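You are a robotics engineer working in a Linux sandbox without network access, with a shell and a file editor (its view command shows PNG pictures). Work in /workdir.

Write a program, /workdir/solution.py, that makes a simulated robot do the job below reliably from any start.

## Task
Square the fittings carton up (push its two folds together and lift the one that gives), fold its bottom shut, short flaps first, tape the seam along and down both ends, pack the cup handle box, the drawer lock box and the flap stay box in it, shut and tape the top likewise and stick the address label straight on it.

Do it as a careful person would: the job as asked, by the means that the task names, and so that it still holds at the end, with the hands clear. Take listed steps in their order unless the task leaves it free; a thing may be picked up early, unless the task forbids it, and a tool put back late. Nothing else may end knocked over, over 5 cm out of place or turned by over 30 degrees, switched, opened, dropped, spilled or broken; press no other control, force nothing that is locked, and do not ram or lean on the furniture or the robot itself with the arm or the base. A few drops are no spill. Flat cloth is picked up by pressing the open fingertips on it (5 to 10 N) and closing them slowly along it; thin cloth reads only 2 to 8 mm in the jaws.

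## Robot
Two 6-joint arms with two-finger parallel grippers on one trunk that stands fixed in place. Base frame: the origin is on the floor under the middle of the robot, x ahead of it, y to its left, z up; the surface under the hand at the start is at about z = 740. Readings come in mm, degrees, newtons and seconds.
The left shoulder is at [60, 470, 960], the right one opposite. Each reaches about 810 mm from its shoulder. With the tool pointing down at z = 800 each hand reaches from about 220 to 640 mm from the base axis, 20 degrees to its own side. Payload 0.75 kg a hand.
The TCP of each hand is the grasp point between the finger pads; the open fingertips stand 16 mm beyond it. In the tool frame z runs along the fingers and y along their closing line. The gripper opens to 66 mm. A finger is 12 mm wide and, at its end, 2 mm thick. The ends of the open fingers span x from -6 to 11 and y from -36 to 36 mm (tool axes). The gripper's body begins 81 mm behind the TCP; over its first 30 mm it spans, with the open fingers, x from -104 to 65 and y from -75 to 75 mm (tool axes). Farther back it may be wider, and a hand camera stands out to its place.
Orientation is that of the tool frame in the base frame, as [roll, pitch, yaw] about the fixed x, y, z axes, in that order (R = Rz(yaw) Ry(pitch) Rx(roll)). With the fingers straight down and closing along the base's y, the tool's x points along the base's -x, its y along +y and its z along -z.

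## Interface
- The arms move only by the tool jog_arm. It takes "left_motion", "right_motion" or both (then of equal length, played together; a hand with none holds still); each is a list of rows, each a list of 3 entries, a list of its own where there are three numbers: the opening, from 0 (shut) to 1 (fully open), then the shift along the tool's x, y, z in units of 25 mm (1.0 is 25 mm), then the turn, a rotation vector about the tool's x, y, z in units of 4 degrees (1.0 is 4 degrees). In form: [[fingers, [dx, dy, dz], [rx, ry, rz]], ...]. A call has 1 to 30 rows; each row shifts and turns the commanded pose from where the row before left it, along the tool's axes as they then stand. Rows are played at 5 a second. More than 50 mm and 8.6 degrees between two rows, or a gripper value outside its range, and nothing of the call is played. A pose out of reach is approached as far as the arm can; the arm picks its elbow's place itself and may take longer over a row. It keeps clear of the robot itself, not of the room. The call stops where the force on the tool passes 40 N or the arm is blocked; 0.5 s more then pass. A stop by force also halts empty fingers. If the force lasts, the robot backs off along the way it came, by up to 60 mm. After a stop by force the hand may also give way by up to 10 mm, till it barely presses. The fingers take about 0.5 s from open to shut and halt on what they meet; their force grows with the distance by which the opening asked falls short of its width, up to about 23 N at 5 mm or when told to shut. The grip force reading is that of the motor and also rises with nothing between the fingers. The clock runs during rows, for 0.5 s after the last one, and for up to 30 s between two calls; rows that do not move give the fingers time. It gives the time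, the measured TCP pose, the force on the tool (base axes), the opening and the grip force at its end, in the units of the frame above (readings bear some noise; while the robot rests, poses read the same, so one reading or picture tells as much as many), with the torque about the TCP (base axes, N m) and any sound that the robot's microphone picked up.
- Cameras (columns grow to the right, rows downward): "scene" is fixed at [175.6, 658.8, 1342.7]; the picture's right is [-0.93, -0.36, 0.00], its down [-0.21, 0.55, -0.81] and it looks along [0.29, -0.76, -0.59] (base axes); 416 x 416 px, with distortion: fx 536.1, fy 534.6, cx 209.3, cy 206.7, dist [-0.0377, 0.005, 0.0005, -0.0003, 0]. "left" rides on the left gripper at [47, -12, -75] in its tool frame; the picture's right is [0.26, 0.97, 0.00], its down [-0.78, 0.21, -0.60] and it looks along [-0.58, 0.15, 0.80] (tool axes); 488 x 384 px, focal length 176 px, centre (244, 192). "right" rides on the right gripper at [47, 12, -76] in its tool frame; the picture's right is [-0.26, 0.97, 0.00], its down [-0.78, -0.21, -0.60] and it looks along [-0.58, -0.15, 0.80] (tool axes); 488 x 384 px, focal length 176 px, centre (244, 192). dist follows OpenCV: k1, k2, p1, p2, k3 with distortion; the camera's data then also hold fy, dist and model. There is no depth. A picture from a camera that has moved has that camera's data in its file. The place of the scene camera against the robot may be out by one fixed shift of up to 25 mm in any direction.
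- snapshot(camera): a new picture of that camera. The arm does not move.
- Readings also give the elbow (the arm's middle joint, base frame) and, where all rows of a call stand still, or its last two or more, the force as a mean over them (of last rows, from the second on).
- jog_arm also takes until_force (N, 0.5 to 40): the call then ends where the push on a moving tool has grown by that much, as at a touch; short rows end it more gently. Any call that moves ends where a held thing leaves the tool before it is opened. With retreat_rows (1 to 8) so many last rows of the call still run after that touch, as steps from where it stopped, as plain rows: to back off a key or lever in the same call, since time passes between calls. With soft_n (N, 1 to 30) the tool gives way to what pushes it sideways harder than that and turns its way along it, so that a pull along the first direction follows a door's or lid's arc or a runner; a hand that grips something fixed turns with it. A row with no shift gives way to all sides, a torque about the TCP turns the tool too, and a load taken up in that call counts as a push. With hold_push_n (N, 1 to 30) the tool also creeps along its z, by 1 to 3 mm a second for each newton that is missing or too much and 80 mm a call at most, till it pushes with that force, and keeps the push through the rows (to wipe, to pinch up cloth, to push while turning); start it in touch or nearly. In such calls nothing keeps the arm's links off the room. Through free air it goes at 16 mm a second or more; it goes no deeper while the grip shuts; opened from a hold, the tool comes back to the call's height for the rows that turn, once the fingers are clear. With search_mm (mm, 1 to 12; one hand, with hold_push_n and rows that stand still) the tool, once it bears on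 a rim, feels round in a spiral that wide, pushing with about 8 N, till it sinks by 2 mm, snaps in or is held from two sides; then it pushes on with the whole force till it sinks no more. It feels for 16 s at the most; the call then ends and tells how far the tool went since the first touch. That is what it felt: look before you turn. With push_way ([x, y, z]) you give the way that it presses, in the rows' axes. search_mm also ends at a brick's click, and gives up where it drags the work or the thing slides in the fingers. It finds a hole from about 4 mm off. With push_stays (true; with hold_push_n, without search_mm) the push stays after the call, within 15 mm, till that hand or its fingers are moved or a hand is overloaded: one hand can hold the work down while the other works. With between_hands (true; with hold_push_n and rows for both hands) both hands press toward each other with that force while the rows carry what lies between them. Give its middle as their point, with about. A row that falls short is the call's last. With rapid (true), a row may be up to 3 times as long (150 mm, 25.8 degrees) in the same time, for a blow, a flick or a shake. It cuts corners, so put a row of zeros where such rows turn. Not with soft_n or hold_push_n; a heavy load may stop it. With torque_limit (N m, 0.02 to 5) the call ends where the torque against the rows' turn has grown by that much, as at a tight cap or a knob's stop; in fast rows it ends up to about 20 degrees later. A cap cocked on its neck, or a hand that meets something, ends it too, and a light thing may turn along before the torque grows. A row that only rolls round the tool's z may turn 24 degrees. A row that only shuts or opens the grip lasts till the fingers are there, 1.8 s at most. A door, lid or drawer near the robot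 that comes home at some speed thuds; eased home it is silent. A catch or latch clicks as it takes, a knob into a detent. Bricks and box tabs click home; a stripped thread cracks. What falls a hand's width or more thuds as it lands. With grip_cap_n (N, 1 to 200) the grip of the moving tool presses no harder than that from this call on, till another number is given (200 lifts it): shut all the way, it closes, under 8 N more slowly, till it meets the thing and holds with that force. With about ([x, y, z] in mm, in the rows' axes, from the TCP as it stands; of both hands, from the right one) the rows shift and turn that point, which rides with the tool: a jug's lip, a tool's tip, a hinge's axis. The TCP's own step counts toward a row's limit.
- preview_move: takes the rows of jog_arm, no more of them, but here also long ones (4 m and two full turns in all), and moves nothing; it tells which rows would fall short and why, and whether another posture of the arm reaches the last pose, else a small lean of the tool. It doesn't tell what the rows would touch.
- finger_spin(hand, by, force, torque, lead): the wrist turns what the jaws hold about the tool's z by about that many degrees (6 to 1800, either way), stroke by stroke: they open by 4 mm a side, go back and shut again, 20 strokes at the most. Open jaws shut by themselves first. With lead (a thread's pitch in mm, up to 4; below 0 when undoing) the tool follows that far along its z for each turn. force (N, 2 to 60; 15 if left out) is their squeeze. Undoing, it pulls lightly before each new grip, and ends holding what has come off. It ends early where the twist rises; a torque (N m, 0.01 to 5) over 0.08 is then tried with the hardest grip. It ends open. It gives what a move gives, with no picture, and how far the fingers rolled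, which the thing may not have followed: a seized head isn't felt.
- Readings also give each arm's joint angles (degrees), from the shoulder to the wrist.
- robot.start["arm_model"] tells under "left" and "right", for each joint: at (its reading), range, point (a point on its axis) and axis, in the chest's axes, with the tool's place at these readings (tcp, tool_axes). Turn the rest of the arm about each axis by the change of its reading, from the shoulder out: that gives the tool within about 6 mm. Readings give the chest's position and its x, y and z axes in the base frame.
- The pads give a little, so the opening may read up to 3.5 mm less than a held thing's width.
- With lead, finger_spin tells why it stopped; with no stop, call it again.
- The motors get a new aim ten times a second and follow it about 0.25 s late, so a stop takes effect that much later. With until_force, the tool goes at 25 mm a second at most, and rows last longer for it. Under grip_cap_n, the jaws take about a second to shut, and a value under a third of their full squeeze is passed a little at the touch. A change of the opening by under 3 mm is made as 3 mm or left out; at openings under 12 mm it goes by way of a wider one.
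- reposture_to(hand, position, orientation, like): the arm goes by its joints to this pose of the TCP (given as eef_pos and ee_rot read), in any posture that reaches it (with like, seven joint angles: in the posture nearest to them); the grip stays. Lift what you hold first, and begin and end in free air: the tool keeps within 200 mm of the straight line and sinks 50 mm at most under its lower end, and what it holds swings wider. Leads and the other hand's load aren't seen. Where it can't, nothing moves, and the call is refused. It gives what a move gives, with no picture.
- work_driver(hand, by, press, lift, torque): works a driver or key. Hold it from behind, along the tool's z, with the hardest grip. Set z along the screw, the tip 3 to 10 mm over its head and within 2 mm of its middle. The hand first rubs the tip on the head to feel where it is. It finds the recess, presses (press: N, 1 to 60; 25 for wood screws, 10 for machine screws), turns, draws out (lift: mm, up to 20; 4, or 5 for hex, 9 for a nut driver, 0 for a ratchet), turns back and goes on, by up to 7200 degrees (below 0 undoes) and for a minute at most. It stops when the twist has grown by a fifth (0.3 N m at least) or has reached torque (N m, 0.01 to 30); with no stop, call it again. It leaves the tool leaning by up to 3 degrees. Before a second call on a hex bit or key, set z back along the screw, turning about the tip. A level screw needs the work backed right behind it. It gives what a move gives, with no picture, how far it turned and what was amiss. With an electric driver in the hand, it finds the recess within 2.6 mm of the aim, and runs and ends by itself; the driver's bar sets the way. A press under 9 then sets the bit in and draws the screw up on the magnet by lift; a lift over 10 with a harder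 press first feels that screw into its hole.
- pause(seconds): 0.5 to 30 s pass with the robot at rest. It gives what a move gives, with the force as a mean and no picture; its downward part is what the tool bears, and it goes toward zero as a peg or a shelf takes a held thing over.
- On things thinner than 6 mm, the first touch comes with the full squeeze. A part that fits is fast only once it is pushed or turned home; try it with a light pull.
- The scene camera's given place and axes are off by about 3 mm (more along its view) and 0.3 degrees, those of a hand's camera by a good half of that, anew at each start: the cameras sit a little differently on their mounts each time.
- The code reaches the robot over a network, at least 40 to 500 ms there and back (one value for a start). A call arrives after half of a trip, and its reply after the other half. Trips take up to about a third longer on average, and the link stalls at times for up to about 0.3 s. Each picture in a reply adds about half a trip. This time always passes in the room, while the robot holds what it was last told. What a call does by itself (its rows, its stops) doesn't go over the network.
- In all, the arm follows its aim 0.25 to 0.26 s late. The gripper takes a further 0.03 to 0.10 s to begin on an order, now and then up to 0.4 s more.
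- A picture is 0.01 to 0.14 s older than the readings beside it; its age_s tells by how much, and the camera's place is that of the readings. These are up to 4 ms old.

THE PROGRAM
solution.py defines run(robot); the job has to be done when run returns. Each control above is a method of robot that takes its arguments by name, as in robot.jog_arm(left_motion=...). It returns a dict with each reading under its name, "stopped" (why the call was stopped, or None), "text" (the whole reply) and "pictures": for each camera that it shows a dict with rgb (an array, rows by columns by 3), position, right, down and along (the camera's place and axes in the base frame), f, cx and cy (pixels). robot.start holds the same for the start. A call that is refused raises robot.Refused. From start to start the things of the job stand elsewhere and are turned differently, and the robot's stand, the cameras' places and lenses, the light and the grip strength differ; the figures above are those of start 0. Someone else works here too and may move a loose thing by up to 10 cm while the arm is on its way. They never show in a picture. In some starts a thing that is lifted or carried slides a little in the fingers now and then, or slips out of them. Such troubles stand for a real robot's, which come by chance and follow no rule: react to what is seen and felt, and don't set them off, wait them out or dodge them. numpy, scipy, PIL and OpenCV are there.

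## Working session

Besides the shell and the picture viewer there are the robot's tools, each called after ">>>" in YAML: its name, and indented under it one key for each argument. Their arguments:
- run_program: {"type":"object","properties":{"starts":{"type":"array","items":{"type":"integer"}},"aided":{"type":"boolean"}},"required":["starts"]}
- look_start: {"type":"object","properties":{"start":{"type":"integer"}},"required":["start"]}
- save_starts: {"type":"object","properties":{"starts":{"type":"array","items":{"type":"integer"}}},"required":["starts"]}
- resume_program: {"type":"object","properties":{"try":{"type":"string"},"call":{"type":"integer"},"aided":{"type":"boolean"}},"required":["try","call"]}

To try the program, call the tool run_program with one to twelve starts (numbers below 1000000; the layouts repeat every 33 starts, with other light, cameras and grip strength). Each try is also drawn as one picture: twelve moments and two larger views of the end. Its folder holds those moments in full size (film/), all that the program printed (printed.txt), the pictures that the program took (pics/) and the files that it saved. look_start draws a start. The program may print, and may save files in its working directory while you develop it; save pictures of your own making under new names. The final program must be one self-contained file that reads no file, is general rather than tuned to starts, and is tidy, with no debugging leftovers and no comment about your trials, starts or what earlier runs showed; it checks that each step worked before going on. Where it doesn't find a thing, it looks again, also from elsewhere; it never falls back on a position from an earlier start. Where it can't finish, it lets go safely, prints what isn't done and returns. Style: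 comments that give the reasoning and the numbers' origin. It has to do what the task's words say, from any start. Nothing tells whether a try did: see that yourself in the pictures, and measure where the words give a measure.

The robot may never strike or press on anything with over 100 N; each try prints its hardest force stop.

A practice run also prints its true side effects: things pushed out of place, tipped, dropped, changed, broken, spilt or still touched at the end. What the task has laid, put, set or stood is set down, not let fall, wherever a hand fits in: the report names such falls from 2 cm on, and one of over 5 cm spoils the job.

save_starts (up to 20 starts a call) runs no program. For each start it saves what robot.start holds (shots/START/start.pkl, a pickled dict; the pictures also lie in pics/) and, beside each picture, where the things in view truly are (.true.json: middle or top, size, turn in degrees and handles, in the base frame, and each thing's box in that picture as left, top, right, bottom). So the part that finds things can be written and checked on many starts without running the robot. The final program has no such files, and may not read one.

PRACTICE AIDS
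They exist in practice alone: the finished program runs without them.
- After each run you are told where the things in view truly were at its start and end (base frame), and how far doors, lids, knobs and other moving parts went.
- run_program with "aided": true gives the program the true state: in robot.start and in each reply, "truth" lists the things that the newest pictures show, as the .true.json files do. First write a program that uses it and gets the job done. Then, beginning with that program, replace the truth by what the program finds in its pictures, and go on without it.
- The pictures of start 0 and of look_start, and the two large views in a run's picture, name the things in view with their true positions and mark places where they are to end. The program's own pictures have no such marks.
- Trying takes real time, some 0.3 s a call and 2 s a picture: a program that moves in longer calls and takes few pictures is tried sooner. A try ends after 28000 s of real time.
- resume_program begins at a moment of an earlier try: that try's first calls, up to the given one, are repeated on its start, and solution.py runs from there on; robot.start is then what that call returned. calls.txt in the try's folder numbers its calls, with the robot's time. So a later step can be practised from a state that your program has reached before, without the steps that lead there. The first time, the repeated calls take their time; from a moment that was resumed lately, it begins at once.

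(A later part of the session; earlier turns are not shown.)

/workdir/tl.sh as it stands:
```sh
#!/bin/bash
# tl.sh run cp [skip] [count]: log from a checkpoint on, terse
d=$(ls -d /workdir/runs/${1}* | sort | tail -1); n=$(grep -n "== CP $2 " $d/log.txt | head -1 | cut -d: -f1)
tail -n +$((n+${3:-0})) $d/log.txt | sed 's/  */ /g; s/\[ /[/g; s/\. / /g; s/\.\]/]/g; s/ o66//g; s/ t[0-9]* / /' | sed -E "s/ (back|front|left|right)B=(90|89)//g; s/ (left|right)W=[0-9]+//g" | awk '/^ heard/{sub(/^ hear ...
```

```bash
cd /workdir && W=150 ./tl.sh 122_start208 647 28 60 | grep -v "label_seen\| r \[44"
```

```text
#664 l [430 -108 983] e[3 1 -5] F[-3 5 -1] o0 | r [524 -182 936] e[-2 -1 -9] F[-5 -1 -1] o0
#665 l [430 -108 963] e[2 3 -12] F[3 -5 1] o0 | r [508 -170 906] e[-3 -1 -10] F[6 2 -1] o0
 still_there 1.0 agree 0.98 [-0.1 1.5 -1.7]
#669 l [392 -77 944] e[-1 2 5] F[3 -5 0] o0
#670 r [487 -153 876] e[-2 1 0] F[5 2 0] o0
#671 r [487 -153 860] e[-2 1 1] F[1 0 1] o0
#672 r [487 -153 858] e[-2 1 0] F[-1 0 1] o0
#673 r [487 -153 856] e[-1 0 -1] F[1 0 1] o0
#674 r [487 -153 854] e[-1 0 -1] F[0 0 1] o0
#675 r [487 -153 853] e[0 0 -1] F[0 -1 2] o0
#676 r [487 -153 852] e[0 0 0] F[0 -1 4] o0
#677 r [487 -153 850] e[0 0 2] F[0 -1 6] o0
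#678 r [487 -153 850] e[0 0 2] F[-4 -4 11] o0
#679 l [364 -55 946] e[-1 3 4] F[2 -4 0] o13
#680 l [321 -21 1024] e[-1 3 3] F[2 -5 0] o0
#683 r [413 -171 860] e[2 0 0] F[0 1 -3] o40
#684 r [469 -139 938] e[1 -1 0] F[-4 -2 -1] o0
#685 r [456 -200 1038] e[1 1 2] F[-3 -2 -1]
 label_skew -2.7 agree 0.74 true [265.0, -121.0, 0.0] -12.0 180
#687 l [319 -44 948] e[-2 3 5] F[0 -1 1] | r [489 -214 948] e[0 -1 0] F[-6 -1 -1]
 find_carton [396.6 -131.1 138.7 90 88 90 90 0 1 ] agree 0.92 backT=90 backW=93 frontT=90 leftT=90 rightT=91
 label_skew FAILED the label isn't on the carton [np.float64(0.0)]
== HITCH Hitch("the label isn't on the carton")
#690 l [318 -41 953] e[1 1 -3] F[0 1 1]
#691 r [489 -214 949] e[0 -1 -2] F[0 0 1]
#692 l [295 -18 1006] e[2 0 -3] F[2 -4 -1]
#693 r [511 -237 1002] e[0 0 -9] F[-6 -1 -2]
#694 l [295 -18 1010] e[0 1 -5] F[-1 -2 -1]
#695 l [310 330 1000] e[-1 1 0] F[2 -1 1]
#697 r [310 -450 1000] e[-3 0 -4] F[0 0 2]
== CP 697 t1268
#698 l [312 -46 948] e[3 1 -4] F[-2 4 0] | r [481 -216 948] e[-1 0 -8] F[-5 0 -1]
 find_carton [396.5 -131.3 138.7 90 88 90 90 0 1 ] agree 0.94 backT=90 backW=93 frontT=90 leftT=90 rightT=91
== STEP address
#701 l [312 -46 1010] e[3 1 -4] F[0 0 -2]
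#702 r [481 -216 1010] e[0 0 -12] F[-5 -1 -2]
#703 l [310 330 1000] e[0 1 0] F[2 0 0] | r [310 -450 1000] e[-2 0 -4] F[3 0 1]
#704 l [592 252 959] e[1 -2 -1] F[-4 2 -1]
 find_feeder [[665.1 303.3 35.7 118 120 75 ]
 [676.5 399.1 -72.2 114 76 75.5]] agree 0.82 true [654.0, 299.0, 777.0] -55.0 0
#706 l [547 285 998] e[2 -1 -3] F[4 -2 0]
 find_feeder [[665.6 303.2 34.8 118 120 75 ]
 [661 425.3 -70.3 114 76 75.5]] agree 0.84 true [654.0, 299.0, 777.0] -55.0 0
```

```bash
cd /workdir; wc -l src/*.py; cat src/7_run.py
```

```text
    11 src/0_head.py
   392 src/1_motion.py
   209 src/2_sight.py
   332 src/3_things.py
   297 src/4_job.py
   385 src/5_carton.py
   257 src/6_tape.py
   279 src/7_run.py
  2162 total


# The short flaps swing down to 55 from the carton's middle, so two boxes lie side by side within that, and the
# third on top of them. For each: how far along the carton it is lowered and where it is then pushed to, how far
# across it the fingertips are, the height of what it rests on, and the hand's tilt, which lifts its housing
# over the long flap. The box is let go with its lower end on the floor.
PACKING = {"red": (27, 27, 32, 747, 25), "blue": (-30, -19, 32, 747, 25), "green": (0, 0, 15, 787, 8)}


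class Job(Taper):
    taped = labelled = False
    centrings = 0

    def __init__(self, robot):
        super().__init__(robot)
        self.boxes, self.carton = {}, None

    def stowing(self, carton, colour):
        box, (first, last, across, floor, tilt) = self.boxes[colour], PACKING[colour]
        height = floor + (box.length / 2 + OFF_MIDDLE) * sin(tilt) + (box.height - DEPTH) * cos(tilt)

        def at(along, up=0, gap=0):   # rolled so that the fingers' rail stays between the short flaps
            R = turn(carton.n, (along - last) / 4) @ lean(carton.n, 25 if up > 100 else tilt)
            return Aim(point(carton.middle + along * carton.u + across * carton.n, height + up), R, gap)

        above, free = at(first, 985 - height), box.width + 8
        return [({self.left: aims}, mm) for aims, mm in (
            ([Aim(above.p + 220 * carton.u, lean(heading(-40), 0), 0), above], 30), ([at(first, 45)], 15), ([at(first, 8)], 6),
            ([at(first, 2), at(last), at(last, -6), at(last, -6)], 4), ([at(last, -6, free)] * 3, 6), ([at(last, 985 - height, free)], 20))]

    def look_inside(self, colour):
        """The box, if it is in the carton. Both short flaps show from above, which places the carton best along its length."""
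        carton, arm = self.carton, self.left
        self.rest(self.right)
        self.rise(arm, 944)
        views = self.look({arm: self.vantage(arm, carton.middle, bearing(carton.n), 5, 150)})
        self.carton = carton.put(carton.middle + carton.u * ((find_carton(views, carton).middle - carton.middle) @ carton.u), carton.yaw)
        with suppress(Hitch):
            box = find_box(views, colour, self.screen, floor=PACKING[colour][3])
            return box if carton.block().distance(box.at()) == 0 else None

    def stow(self, colour):
        arm = self.left
        self.rest(arm)
        self.locate(colour)
        if not self.packing_grips(colour, self.boxes[colour]):
            self.park(colour)
        box, script = self.boxes[colour], self.stowing(self.carton, colour)
        self.body.enter({self.right: self.vantage(self.right, self.carton.middle, 90, 45, 350)})
        self.take(colour, min(self.packing_grips(colour, box), key=lambda way: abs(wrap(box.yaw + way + 20))), OFF_MIDDLE)
        grip, (outside, above), self.guesses = arm.aim, script[0][0][arm], (self.carton,)
        try:
            self.move({arm: [grip.moved(Z * 90), outside, above]}, 30, holding=box.width)
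            self.body.trim(arm)
            tips, axes = self.body.pose(arm)
            held = tips + (CORNERS * (box.length + 20, box.width, box.height) + (OFF_MIDDLE, 0, box.height / 2 - DEPTH)) @ axes.T
            self.check_carton(self.pictures(*self.arms), [held])
            for plan, mm in script[1:3]:
                self.move(plan, mm, holding=box.width)
                self.settle(arm)
        except Hitch:
            if self.body.gap(arm) > box.width - 9:
                self.rise(arm, 985)
                self.move({arm: [outside, grip.moved(Z * 90), grip.moved(Z * 15)]}, 25)
                self.move({arm: grip}, 5)
            raise
        self.perform(script[3:])

    def centre(self, box):
        """The top box has 8 mm to spare from either short flap: it is gripped again and moved to the middle."""
        arm, carton = self.left, self.carton
        way = heading(carton.yaw - 90 + wrap(box.yaw - carton.yaw + 90, 180))
        grip = Aim(box.at(z=765 + box.height) + way * (22 - (box.at() - carton.middle) @ carton.n), lean(way, 15), JAWS)
        goal = Aim(point(carton.middle + 22 * carton.n, grip.p[2]), lean(carton.n, 15), 0)
        self.guesses = (carton,)
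        self.approach({arm: [grip.moved(Z * 140), grip.moved(Z * 30)]}, mm=15)
        self.move({arm: grip}, 8)
        self.grip(arm)
        self.move({arm: [grip.moved(Z * 6).opened(0), goal.moved(Z * 6)]}, 4)
        self.settle(arm)
        self.move({arm: [goal, *[goal.opened(JAWS)] * 3]}, 4)
        self.move({arm: goal.moved(Z * 140).opened(JAWS)}, 20)

    def pack(self):
        colour = next(iter(self.boxes))
        if self.in_place([*(partial(self.stowing, colour=other) for other in self.boxes), self.folding_short], (305, -20), 90):
            box, carton = self.look_inside(colour), self.carton
            if not box:
                self.stow(colour)
            elif colour == "green" and 3.5 < abs((box.at() - carton.middle) @ carton.u) < 25 and self.centrings < 3:
                self.centrings += 1
                self.centre(box)
            else:
                del self.boxes[colour]

    def peeling(self, pitch, side):
        way, end = heading(self.label.yaw), self.label.at(-57, 0, 815)
        return [({self.left: [pinch(end + along * way + up * Z, way, tilt, gap, side) for along, up, tilt, gap in stations]}, mm) for stations, mm in (
            ([(-60, 70, pitch + 10, 26), (-25, 10, pitch, 26)], 35), ([(-10, 0, pitch, 26), (14, -1, pitch, 26)], 8),
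            ([(14, -1, pitch, 0)] * 4, 8), ([(-15, 5, pitch, 0)], 5), ([(-50, 50, pitch, 0), (-70, 130, 30, 0)], 8))]

    def labelling(self, carton, side, off_middle):
        way = -carton.u
        end = carton.top + 33 * carton.n + (57 - off_middle) * way

        def lay(angle, up=0, gap=0, back=0):
            return pinch(end - way * (100 * cos(angle) + back) + Z * (100 * sin(angle) + up), way, 50, gap, side)

        def dab(along, up, force=0, gap=0):
            return Aim(end - along * way + up * Z, lean(heading(carton.yaw - 35), 35), gap, -force * Z)

        return [({self.left: [lay(60, 50), lay(60, 30)], self.right: [dab(-70, 90), dab(-50, 60)]}, 35),
                ({self.left: [lay(angle) for angle in (60, 48, 30, 15, 7)]}, 6),
                # It droops, so its end lands about 8 short. It is held down firmly while its glue lets go of the finger.
                ({self.right: [dab(32, 30), dab(32, 14), dab(32, 2)]}, 10),
                ({self.right: [dab(32, 2, 4)]}, 10),
                ({self.left: [lay(7, 0, 13)] * 3 + [lay(7, 2, 13, 35)]}, 4),
                ({self.left: [lay(7, 80, 0, 90)]}, 30),
                # Pressed down point by point, for rubbing would drag the carton along.
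                ({self.right: [dab(*station, gap) for gap, alongs in ((0, (20, 50, 80, 110)), (40, range(102, 23, -13))) for along in alongs
                               for station in ((along, 12, 0), (along, 3, 6), (along, 3, 6), (along, 12, 0))]}, 10),
                ({self.right: [dab(0, 90)]}, 30)]

    def labelling_that_fits(self, carton, side):
        """The leaflet shows the label in the middle of a long flap; where room is short it goes nearer to the left hand."""
        return next(filter(self.fits, (self.labelling(carton, side, off) for off in ((0, 15, 30) if self.cramped else (0,)))), None)

    def peels(self):
        """The pitches and sides from which the left hand can take the label, and the room that it needs for each."""
        routes = {(pitch, side): route(self.peeling(pitch, side), self.left) for pitch in (20, 27, 35, 42) for side in (1, -1)}
        return {way: hand(aims) for room in (15, 3) for way, aims in routes.items()
                if reachable(self.left, aims, room) and self.plate.distance(hand(aims)) > 4}

    def see_label(self):
        """Whether it is on the feeder, from the front or else from either side."""
        arm, feeder, views = self.left, self.feeder, []
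        self.rest(*self.arms)
        for swing, tilt, far in ((0, 15, 150), (-40, 30, 200), (40, 0, 230)):
            views += self.look({arm: self.vantage(arm, feeder.at(-40, 0, 815), feeder.yaw + swing, tilt, far)})
            with suppress(Hitch):
                found = find_feeder(views, (feeder.x - 110, feeder.x + 110), (feeder.y - 110, feeder.y + 110), feeder)
                if label_seen(views, *found):
                    self.feeder, self.label = found
                    return True
        return False

    def peel(self, pitch, side):
        arm, script = self.left, self.peeling(pitch, side)
        self.body.enter({arm: route(script, arm)})
        self.approach(script[0][0], mm=20)
        self.perform(script[1:])

    def offer(self, side):
        """Brings the label over the carton. It can't be put down meanwhile, so after a hitch the hand keeps hold of it."""
        for _ in range(4):
            with suppress(Hitch):
                script = self.labelling_that_fits(self.carton, side) or self.labelling(self.carton, side, 0)
                self.body.enter({arm: route(script, arm) for arm in self.arms})
                self.approach(script[0][0])
                views = self.pictures(*self.arms)
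                held = self.left.aim.p + (CORNERS * (100, 70, 130) + 55 * Z) @ self.left.aim.R.T
                if still_there(views, self.carton, [held]):
                    return script
                self.carton = find_carton(views, self.carton, behind=[held])
            self.cramped = True
            self.rise(self.left)
        raise Hitch("the label can't be brought over the carton")

    def stick(self, side):
        """If the label isn't on the carton afterwards, it has come away on the finger and is between the jaws again."""
        for _ in range(3):
            script, self.guesses = self.offer(side), (self.carton,)
            self.perform(script[1:2])
            *above, touch = script[2][0][self.right]
            self.approach({self.right: above}, mm=10)
            self.perform(shifted(script[3:], {self.right: Z * self.bear({self.right: touch}, 4)[self.right]}))
            with suppress(Hitch):
                return label_skew(self.look({self.right: self.vantage(self.right, self.carton.top, self.carton.yaw, 30)}), self.carton)

    def check_label(self):
        self.guesses = (self.carton,)
        carton = self.see(behind=[self.carton.top + CORNERS * (170, 130, 2) @ turn(Z, self.carton.yaw).T])
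        skew = label_skew(self.views, carton)
        if abs(skew) > 5:
            print(f"The label is {abs(skew):.0f} degrees off straight.")
        self.labelled = True

    def address(self):
        if not self.see_label():
            try:
                return self.check_label()
            except Hitch:
                raise Failure("the address label is lost") from None
        peels = self.peels()

        def way_past(carton):
            return next((way for way, swept in peels.items() if carton.block().distance(swept) > 8
                         and self.labelling_that_fits(carton, way[1])), None)

        def labelling(carton):
            return (way := way_past(carton)) and self.labelling_that_fits(carton, way[1])

        demand(peels, "the address label is out of reach")
        if way_past(self.carton) or self.in_place([labelling], (340, -150), 120):
            pitch, side = way_past(self.carton) or max(peels, key=lambda way: self.carton.block().distance(peels[way]))
            self.peel(pitch, side)
            self.stick(side)
            self.check_label()

    def put_gun_back(self):
        self.rest(*self.arms)
        self.shift_gun(self.gun_home)
        self.rest(self.right)

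    def next_step(self):
        """What the carton, as it is seen, needs next."""
        carton, self.grasp = self.see(), self.usual_grasp
        if carton.lying:
            self.taped, self.creased, self.unbroken, self.strips = False, False, False, 0
            return self.square if carton.shear < 70 else self.roll
        if carton.lower_shut and self.boxes:
            return self.pack
        if carton.short < 45 or not self.creased:
            return self.true_up if abs(carton.shear - 90) > 16 else self.fold_short_flaps   # these square it from 15 degrees off
        if min(carton.long_left, carton.long_right) < 20:
            return self.fold_long_flaps
        self.taped = self.taped or self.is_taped()
        if not self.taped:
            return self.tape
        if not carton.lower_shut:
            return self.roll
        return None if self.labelled else self.address

    def undone(self):
        if not (self.carton and self.carton.lower_shut):
            yield "squaring, shutting and taping the carton's bottom"
        yield from (f"packing the {BOX_NAMES[colour]}" for colour in self.boxes or (() if self.carton else BOXES))
        if not (self.carton and self.carton.lower_shut and self.taped):
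            yield "shutting and taping the top"
        yield "putting the tape gun back" if self.labelled else "the label"

    def prepare(self):
        self.attempt(self.survey)
        self.clear_the_way()
        if self.gun.y > STAND.y + 20:
            self.rest(*self.arms)
            self.attempt(self.shift_gun, STAND)
        self.rest(*self.arms)
        self.guesses = (self.carton,)

    def finish(self):
        hitches = 0   # in a row
        for _ in range(70):
            step = self.attempt(self.next_step)
            if not step:
                return self.attempt(self.put_gun_back)
            try:
                self.attempt(step, tries=1)
                self.plate, hitches = PLATE, 0
            except Hitch:
                self.guesses, hitches = self.guesses or (self.carton,), hitches + 1
                if hitches == 12:
                    raise
        raise Hitch("too many steps have gone wrong")


def pinch(p, way, pitch, gap, side):
    """The fingers point along `way` and down by the pitch, one above the other."""
    return Aim(p, frame(way * cos(pitch) - Z * sin(pitch), side * np.cross(Z, way)), gap)


def run(robot):
    job = Job(robot)
    try:
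        job.prepare()
        job.finish()
    except (Hitch, Failure) as trouble:
        job.withdraw()
        print(f"Stopped, for {trouble}. Not done: {', '.join(job.undone())}.")
```

```bash
cd /workdir; grep -n "label" src/*.py | head -80
```

```text
src/0_head.py:1:"""Makes up the fittings carton, packs three boxes in it, tapes it and labels it.
src/3_things.py:163:def label_on(feeder, along=0.0, across=0.0, twist=0.0):
src/3_things.py:164:    """The label, 114 by 76, and the room under it. It sticks out by 24 at the feeder's front, unless it has been pushed."""
src/3_things.py:169:    """The dark feeder, 118 by 120 and 73 high, hidden in part by the label."""
src/3_things.py:171:    return [feeder.corners()], [label_on(feeder, *numbers[3:]).corners()[1::2]]
src/3_things.py:190:    """The feeder and the label: where the feeder `was`, perhaps with the label pushed askew, or else anywhere within the limits.
src/3_things.py:194:        return feeder, label_on(feeder, *numbers[3:])
src/3_things.py:197:        return match.agreement(numbers) - 0.08 * (len(numbers) > 3) - 0.3 * (not label_seen(views, *things(numbers)))
src/3_things.py:206:    demand(match.agreement(numbers) > 0.5, "the label feeder isn't to be seen")
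src/3_things.py:310:def label_seen(views, feeder, label):
src/3_things.py:312:    grid = np.array([[label.at(along, across, 814) for across in range(-25, 26, 5)] for along in range(-25, 45, 5)])
src/3_things.py:313:    return feeder.distance(label.at()) < 10 and any(np.mean(view.sample(view.light, grid) > 0.6) > 0.5 for view in views)
src/3_things.py:316:def label_skew(views, carton):
src/3_things.py:317:    """The angle between the carton and the label, 114 by 76: the patch on its top that isn't card."""
src/3_things.py:324:    demand(match.agreement(numbers) > 0.7, "the label isn't on the carton")
src/4_job.py:137:        self.feeder, self.label = find_feeder(views[::2], (self.near_edge + 120, 780), (-100, self.left_edge - 40))
src/4_job.py:145:        return [block.corners() for block in (self.feeder, self.label, *self.gun.blocks())]
src/4_job.py:156:        return [self.feeder, self.label, *self.gun.blocks(), *carton] + [box for colour, box in self.boxes.items() if colour not in but]
src/5_carton.py:110:        there = still_there(views, self.carton, [*behind, self.feeder.corners(), self.label.corners()], self.alarms)
src/7_run.py:11:    taped = labelled = False
src/7_run.py:97:        way, end = heading(self.label.yaw), self.label.at(-57, 0, 815)
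src/7_run.py:102:    def labelling(self, carton, side, off_middle):
src/7_run.py:124:    def labelling_that_fits(self, carton, side):
src/7_run.py:125:        """The leaflet shows the label in the middle of a long flap; where room is short it goes nearer to the left hand."""
src/7_run.py:126:        return next(filter(self.fits, (self.labelling(carton, side, off) for off in ((0, 15, 30) if self.cramped else (0,)))), None)
src/7_run.py:129:        """The pitches and sides from which the left hand can take the label, and the room that it needs for each."""
src/7_run.py:134:    def see_label(self):
src/7_run.py:142:                if label_seen(views, *found):
src/7_run.py:143:                    self.feeder, self.label = found
src/7_run.py:154:        """Brings the label over the carton. It can't be put down meanwhile, so after a hitch the hand keeps hold of it."""
src/7_run.py:157:                script = self.labelling_that_fits(self.carton, side) or self.labelling(self.carton, side, 0)
src/7_run.py:167:        raise Hitch("the label can't be brought over the carton")
src/7_run.py:170:        """If the label isn't on the carton afterwards, it has come away on the finger and is between the jaws again."""
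src/7_run.py:178:                return label_skew(self.look({self.right: self.vantage(self.right, self.carton.top, self.carton.yaw, 30)}), self.carton)
src/7_run.py:180:    def check_label(self):
src/7_run.py:183:        skew = label_skew(self.views, carton)
src/7_run.py:185:            print(f"The label is {abs(skew):.0f} degrees off straight.")
src/7_run.py:186:        self.labelled = True
src/7_run.py:189:        if not self.see_label():
src/7_run.py:191:                return self.check_label()
src/7_run.py:193:                raise Failure("the address label is lost") from None
src/7_run.py:198:                         and self.labelling_that_fits(carton, way[1])), None)
src/7_run.py:200:        def labelling(carton):
src/7_run.py:201:            return (way := way_past(carton)) and self.labelling_that_fits(carton, way[1])
src/7_run.py:203:        demand(peels, "the address label is out of reach")
src/7_run.py:204:        if way_past(self.carton) or self.in_place([labelling], (340, -150), 120):
src/7_run.py:208:            self.check_label()
src/7_run.py:232:        return None if self.labelled else self.address
src/7_run.py:240:        yield "putting the tape gun back" if self.labelled else "the label"
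```

```bash
cd /workdir; sed -n 300,332p src/3_things.py; cat src/2_sight.py
```

```text
        looks = [(view.sample((rgb[..., 0] + 4) / (rgb[..., 1] + 4), grid), view.sample(view.light, grid))
                 for view in views for rgb in [cv2.blur(view.rgb.astype(np.float32), (3, 3))]]
        return np.any([(red[:2] > 1.04 * red[2:].max(0)) & (red[2:].max(0) > 0.9) | (light[:2] > 1.15 * light[2:].max(0)) & (red[2:].min(0) > 0.9)
                       for red, light in looks], 0).all(0).mean()

    legs = [share(carton.top + 113 * side * carton.u - np.outer(range(10, 31, 2), Z),
                  [view for view in views if (view.p - carton.top) @ carton.u * side > 113]) for side in (-1, 1)]
    return share(carton.top + np.outer(range(-100, 101, 4), carton.u), views), *legs


def label_seen(views, feeder, label):
    """Whether its place is white, but for the print. Beside the feeder, that would be the table."""
    grid = np.array([[label.at(along, across, 814) for across in range(-25, 26, 5)] for along in range(-25, 45, 5)])
    return feeder.distance(label.at()) < 10 and any(np.mean(view.sample(view.light, grid) > 0.6) > 0.5 for view in views)


def label_skew(views, carton):
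    """The angle between the carton and the label, 114 by 76: the patch on its top that isn't card."""
    def patch(along, across, skew, sides=(114, 76, 0)):
        return [carton.top + along * carton.u + across * carton.n + CORNERS * sides @ turn(Z, carton.yaw + skew).T]

    match = Match(views, [-view.evidence("card") * view.outline(patch(0, 0, 0, (LONG, SHORT, 0))) for view in views],
                  lambda numbers: (patch(*numbers),))
    numbers = match.best([(0, across, skew) for across in (0, 35) for skew in (-20, 0, 20)], (8, 8, 5))
    demand(match.agreement(numbers) > 0.7, "the label isn't on the carton")
    return numbers[2]


def still_there(views, carton, behind, alarms=0):
    """From close by and half hidden it may seem to be a centimetre off, so each alarm in a row is harder to raise."""
    match = Match(views, [view.evidence("card", behind=behind) for view in views], lambda carton: (Carton(*carton).parts(),))
    seen = match.refine(carton, (6, 6, 3, 0, 0, 0, 0, 0, 0), 1)
    return match.agreement(seen) > 0.85 - 0.08 * alarms and size((seen - carton)[:3] * (1, 1, 2)) < 12 + 8 * alarms


# ---------------------------------------------------------------- pictures

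# Hue, its tolerance in degrees, and the saturation at a thing's edge: about half of its own.
TINTS = {"card": (32, 14, 0.17), "tape": (29, 10, 0.45), "red": (3, 12, 0.22),
         "green": (134, 24, 0.17), "blue": (220, 20, 0.17)}


class View:
    """A picture from a hand's camera, with the camera's true place."""

    def __init__(self, picture, arm, body):
        self.rgb, self.arm, self.readings = np.asarray(picture["rgb"]), arm, body.joints(arm)
        U, _, V = np.linalg.svd(np.column_stack([picture["right"], picture["down"], picture["along"]]))
        self.p, self.R = self.given = np.array(picture["position"], float), U @ V
        self.f, self.centre = picture["f"], np.array([picture["cx"], picture["cy"]]) - 0.5
        # The hand's own fingers, wedges that widen from the tips, hide a part of the picture.
        (p, R), half = body.read(arm), body.gap(arm) / 2
        wedge = np.array([(x, half + y, z) for back, front, thick, z in ((-4, 9, 3, 17), (-11, 30, 30, -55), (-10, 20, 60, -80))
                          for x in (back, front) for y in (0, thick)])
        self.clear = grown(self.outline([p + wedge * (1, side, 1) @ R.T for side in (1, -1)]), 2) == 0
        self.p, self.R = self.seat(arm.offset, arm.mount)
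        # Table and walls are nearly white and fill most of the picture: they give the colour cast.
        lit = self.rgb[::3, ::3].reshape(-1, 3).astype(np.float32)
        lit = np.log(lit[(lit.max(1) < 250) & (lit.min(1) > 60)])
        casts = lit - lit.mean(1, keepdims=True)
        if arm.cast is None:   # they are brighter in their weakest colour than anything else
            arm.cast = np.median(casts[lit.min(1) > np.percentile(lit.min(1), 70)], 0)
        for reach in (0.12, 0.06, 0.04):
            near = casts[np.abs(casts - arm.cast).max(1) < reach]
            if len(near) > 1500:
                arm.cast = np.median(near, 0)
        balanced = cv2.GaussianBlur(self.rgb / np.exp(arm.cast) / 255, (0, 0), 0.6).astype(np.float32)
        self.hue, saturation, value = cv2.split(cv2.cvtColor(balanced, cv2.COLOR_RGB2HSV))
        self.light = value / np.percentile(value, 85)
        self.saturation = saturation * self.light / (self.light + 0.08)   # the dark is too noisy to have a colour

    def seat(self, offset, mount):
        p, R = corrected(self.arm, self.readings, offset, *self.given)
        return p + R @ mount[:3], R @ rotation(mount[3:])

    def rays(self, pixels):
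        """Lines of sight in the camera's axes."""
        return np.column_stack([(pixels - self.centre) / self.f, np.ones(len(pixels))])

    def pixels(self, points):
        seen = (points - self.p) @ self.R
        return seen[..., :2] / np.maximum(seen[..., 2:], 4) * self.f + self.centre

    def sample(self, layer, points):
        """A layer's values at a grid of points; nought where the camera doesn't see them."""
        return cv2.remap((layer * self.clear).astype(np.float32), self.pixels(points).astype(np.float32), None, cv2.INTER_LINEAR)

    def outline(self, parts, covers=()):
        """The pixels that show one of these convex parts and none of the covers."""
        canvas = np.zeros(self.rgb.shape[:2], np.uint8)
        for value, bodies in ((1, parts), (0, covers)):
            for corners in bodies:
                cv2.fillConvexPoly(canvas, cv2.convexHull((self.pixels(corners) * 16).astype(np.int32)), value, shift=4)
        return canvas

    def tint(self, name):
        """From -1 to 1: whether a pixel has this colour."""
        hue, tolerance, edge = TINTS[name]
        fitting = np.clip(2 - 1.5 * np.abs(wrap(self.hue - hue)) / tolerance, 0, 1)
        return np.clip((self.saturation * fitting - edge) / 0.08, -1, 1)

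    def evidence(self, *names, filled=False, behind=()):
        """What each pixel says for or against a thing of these colours being there. The bare table
        speaks against it; dark or otherwise coloured things hardly do, for they may stand in front."""
        votes, clear = np.max([self.tint(name) for name in names], 0), self.clear & (grown(self.outline(behind), 3) == 0)
        if filled:   # a box is a coloured frame round white print
            solid = np.zeros(votes.shape, np.uint8)
            for contour in cv2.findContours(grown((votes > 0) & clear, 2), cv2.RETR_EXTERNAL, cv2.CHAIN_APPROX_SIMPLE)[0]:
                cv2.fillConvexPoly(solid, cv2.convexHull(contour), 1)
            votes[grown(1 - solid, 3) == 0] = 1
        bare = (self.light > 0.42) & (self.saturation < 0.3)
        return (np.where((votes < 0) & ~bare, 0.15 * votes, votes) * clear).astype(np.float32)

    def darkness(self):
        votes = np.clip((0.5 - cv2.medianBlur(self.light, 5)) / 0.15, -1, 1)
        return (np.where(self.saturation < 0.3, votes, -0.15) * self.clear).astype(np.float32)


def level_grid(xs, ys, z):
    return np.stack(np.meshgrid(np.arange(*xs, 5.0), np.arange(*ys, 5.0), [z]), -1)[:, :, 0]


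def grown(mask, pixels):
    return cv2.dilate(mask.astype(np.uint8), np.ones((2 * pixels + 1,) * 2, np.uint8))


def landmarks(view, tilt):
    """Lines of sight to the marks in a picture, and their looks. The picture is first redrawn for a
    camera that points down, tipped ahead by `tilt`, so that a surface looks alike from everywhere."""
    side, f = 720, 200
    to_ray = view.R.T @ frame(X * sin(tilt) - Z * cos(tilt), -Y) @ [[1, 0, -side / 2], [0, 1, -side / 2], [0, 0, f]]
    rays = np.dstack([*np.meshgrid(range(side), range(side)), np.ones((side, side))]) @ to_ray.T
    source = (rays[..., :2] / np.maximum(rays[..., 2:], 1) * view.f + view.centre).astype(np.float32)
    grey = cv2.createCLAHE(2.0, (4, 3)).apply(cv2.cvtColor(view.rgb, cv2.COLOR_RGB2GRAY))
    grey = cv2.remap(grey, source, None, cv2.INTER_CUBIC, borderMode=cv2.BORDER_REPLICATE)
    hidden = cv2.remap(view.clear.astype(np.uint8), source, None, cv2.INTER_NEAREST) == 0
    sift = cv2.SIFT_create(2500, contrastThreshold=0.012, enable_precise_upscale=True)
    upright = {spot.pt: cv2.KeyPoint(*spot.pt, spot.size, 0, 0, spot.octave) for spot in sift.detect(grey, 1 - grown(hidden, 4))}
    spots, looks = sift.compute(grey, list(upright.values()))
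    rays = np.array([(*spot.pt, 1) for spot in spots]) @ to_ray.T
    return rays / np.linalg.norm(rays, axis=1, keepdims=True), np.sqrt(looks / looks.sum(1, keepdims=True))


def calibrate(arms, views):
    """Finds each joint's zero and each camera's seat: with the right ones, all lines of sight to the
    same mark meet in a point. Gives the number of marks that both cameras have seen."""
    rays, owner, links = [], [], []
    for tilt in (0, 55):   # square on to the table, and to the leaflet
        found = []
        for number, view in enumerate(views):
            sights, looks = landmarks(view, tilt)
            found.append((len(rays), looks))
            rays += list(sights)
            owner += [number] * len(sights)
        for (first, a), (second, b) in combinations(found, 2):
            unlike = np.sqrt(np.maximum(2 - 2 * a @ b.T, 0))
            best, two = unlike.argmin(1), np.partition(unlike, 1, axis=1)
            sure = np.flatnonzero((two[:, 0] < 0.8 * two[:, 1]) & (unlike.argmin(0)[best] == np.arange(len(a))))
            links += zip(first + sure, second + best[sure])
    rays, owner, links = np.array(rays), np.array(owner), np.array(links)
    # What to expect: degrees for the six joints, then mm and degrees for the camera's seat.
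    spread = np.array([[1, 0.3, 0.3, 2.2, 2, 3], [1.3, 1.3, 1.8, 0.18, 0.18, 0.18]])

    def misses(x, sights, mark):
        """By how many pixels each line of sight misses its mark."""
        errors = dict(zip(arms, x.reshape(2, 2, 6) * spread))
        p, R = (np.array(part)[owner[sights]] for part in zip(*(view.seat(*errors[view.arm]) for view in views)))
        way, gather = np.einsum("nij,nj->ni", R, rays[sights]), csr_matrix((np.ones(len(mark)), (mark, np.arange(len(mark)))))
        across, far = np.eye(3) - way[:, :, None] * way[:, None], np.ones(len(mark))
        for _ in range(2):   # the second time, the nearer cameras count for more
            weighted = across / far[:, None, None] ** 2
            A = (gather @ weighted.reshape(-1, 9)).reshape(-1, 3, 3) + 1e-14 * np.eye(3)
            places = np.linalg.solve(A, (gather @ np.einsum("nij,nj->ni", weighted, p))[..., None])[mark, :, 0]
            far = np.maximum(np.sum((places - p) * way, 1), 30)
        return np.cross(way, places - p) * (views[0].f / far[:, None]), far

    def settle(x, sights, mark, scales):
        for scale in scales:   # wrong matches count less and less
            miss, far = misses(x, sights, mark)
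            J = np.column_stack([(misses(x + step, sights, mark)[0] - miss).ravel() / 0.01 for step in 0.01 * np.eye(24)])
            badness = np.bincount(mark, np.sum(miss ** 2, 1) + 1e4 * ((far < 60) | (far > 1500))) / np.bincount(mark)
            weight = np.repeat((1.5 * scale * (1 + badness[mark] / scale ** 2)) ** -2, 3)
            x = x - np.linalg.solve(J.T @ (J * weight[:, None]) + np.eye(24), J.T @ (weight * miss.ravel()) + x)
        return x, badness < 0.6

    # Pairs first. Joined up over many pictures, the good ones also tell how far off each mark is.
    x, good = settle(np.zeros(24), links.ravel(), np.repeat(np.arange(len(links)), 2), (8, 8, 4, 4, 2, 1, 1, 0.5))
    sights = np.unique(links[good])
    groups = connected_components(csr_matrix((np.ones(good.sum()), links[good].T), (len(rays),) * 2))[1]
    mark = np.unique(groups[sights], return_inverse=True)[1]
    x, good = settle(x, sights, mark, (3, 2, 1, 1, 0.6, 0.6, 0.6))
    for arm, (offset, mount) in zip(arms, x.reshape(2, 2, 6) * spread):
        arm.offset, arm.mount = offset, mount
    for view in views:
        view.p, view.R = view.seat(view.arm.offset, view.arm.mount)
    sides = np.bincount(mark, [views[number].arm.side for number in owner[sights]])
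    return int(np.sum(good & (np.abs(sides) < np.bincount(mark))))


class Match:
    """Lays the outline of a model, shape(numbers) -> (parts, covers), over the evidence in some views."""

    def __init__(self, views, layers, shape, weights=None):
        self.views, self.layers, self.shape, self.weights = views, layers, shape, weights or [1] * len(views)

    def score(self, numbers):
        model = self.shape(numbers)
        return sum(weight * float(np.vdot(layer, view.outline(*model))) for view, layer, weight in zip(self.views, self.layers, self.weights))

    def refine(self, guess, spread, rounds=2):
        """Climbs from the guess. Numbers with no spread stay; those that the views leave open keep near the guess."""
        guess, free = np.array(guess, float), np.diag(spread)[np.nonzero(spread)]
        x = np.zeros(len(free))
        for reach in (1, 0.4, 0.2)[:rounds]:
            x = minimize(lambda x: x @ x - self.score(guess + x @ free), x, method="Nelder-Mead",
                         options=dict(initial_simplex=x + reach * np.vstack([0 * x, np.eye(len(x))]), xatol=0.03, fatol=3)).x
        return guess + x @ free

    def best(self, guesses, spread, tries=3):
        """Refines the most promising of the guesses and gives the best outcome."""
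        rough = [self.refine(guess, spread, 1) for guess in sorted(guesses, key=self.score)[-tries:]]
        return self.refine(max(rough, key=self.score), np.divide(spread, 2))

    def agreement(self, numbers):
        """From 0 to 1: the pixels that agree, against those that disagree within or close round the outline."""
        agree, disagree = 0, 150
        for view, layer in zip(self.views, self.layers):
            inside = view.outline(*self.shape(numbers))
            rim = grown(inside, 6) - inside
            agree += np.sum(layer * inside > 0.5)
            disagree += np.sum(layer * inside < -0.5) + np.sum(layer * rim > 0.5)
        return agree / (agree + disagree)

    def spots(self, height, width, count=3, xs=(150, 800), ys=(-850, 520)):
        """The places on the table where most of the views show the thing's colour."""
        grid = level_grid(xs, ys, TABLE + height)
        votes = sum(view.sample(np.maximum(layer, -0.5), grid) for view, layer in zip(self.views, self.layers))
        votes, found = cv2.GaussianBlur(np.maximum(votes, 0), (0, 0), width / 20), []
        for _ in range(count):
            found.append(grid.reshape(-1, 3)[votes.argmax(), :2])
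            votes[np.linalg.norm(grid[..., :2] - found[-1], axis=-1) < width] = -1
        return found
```

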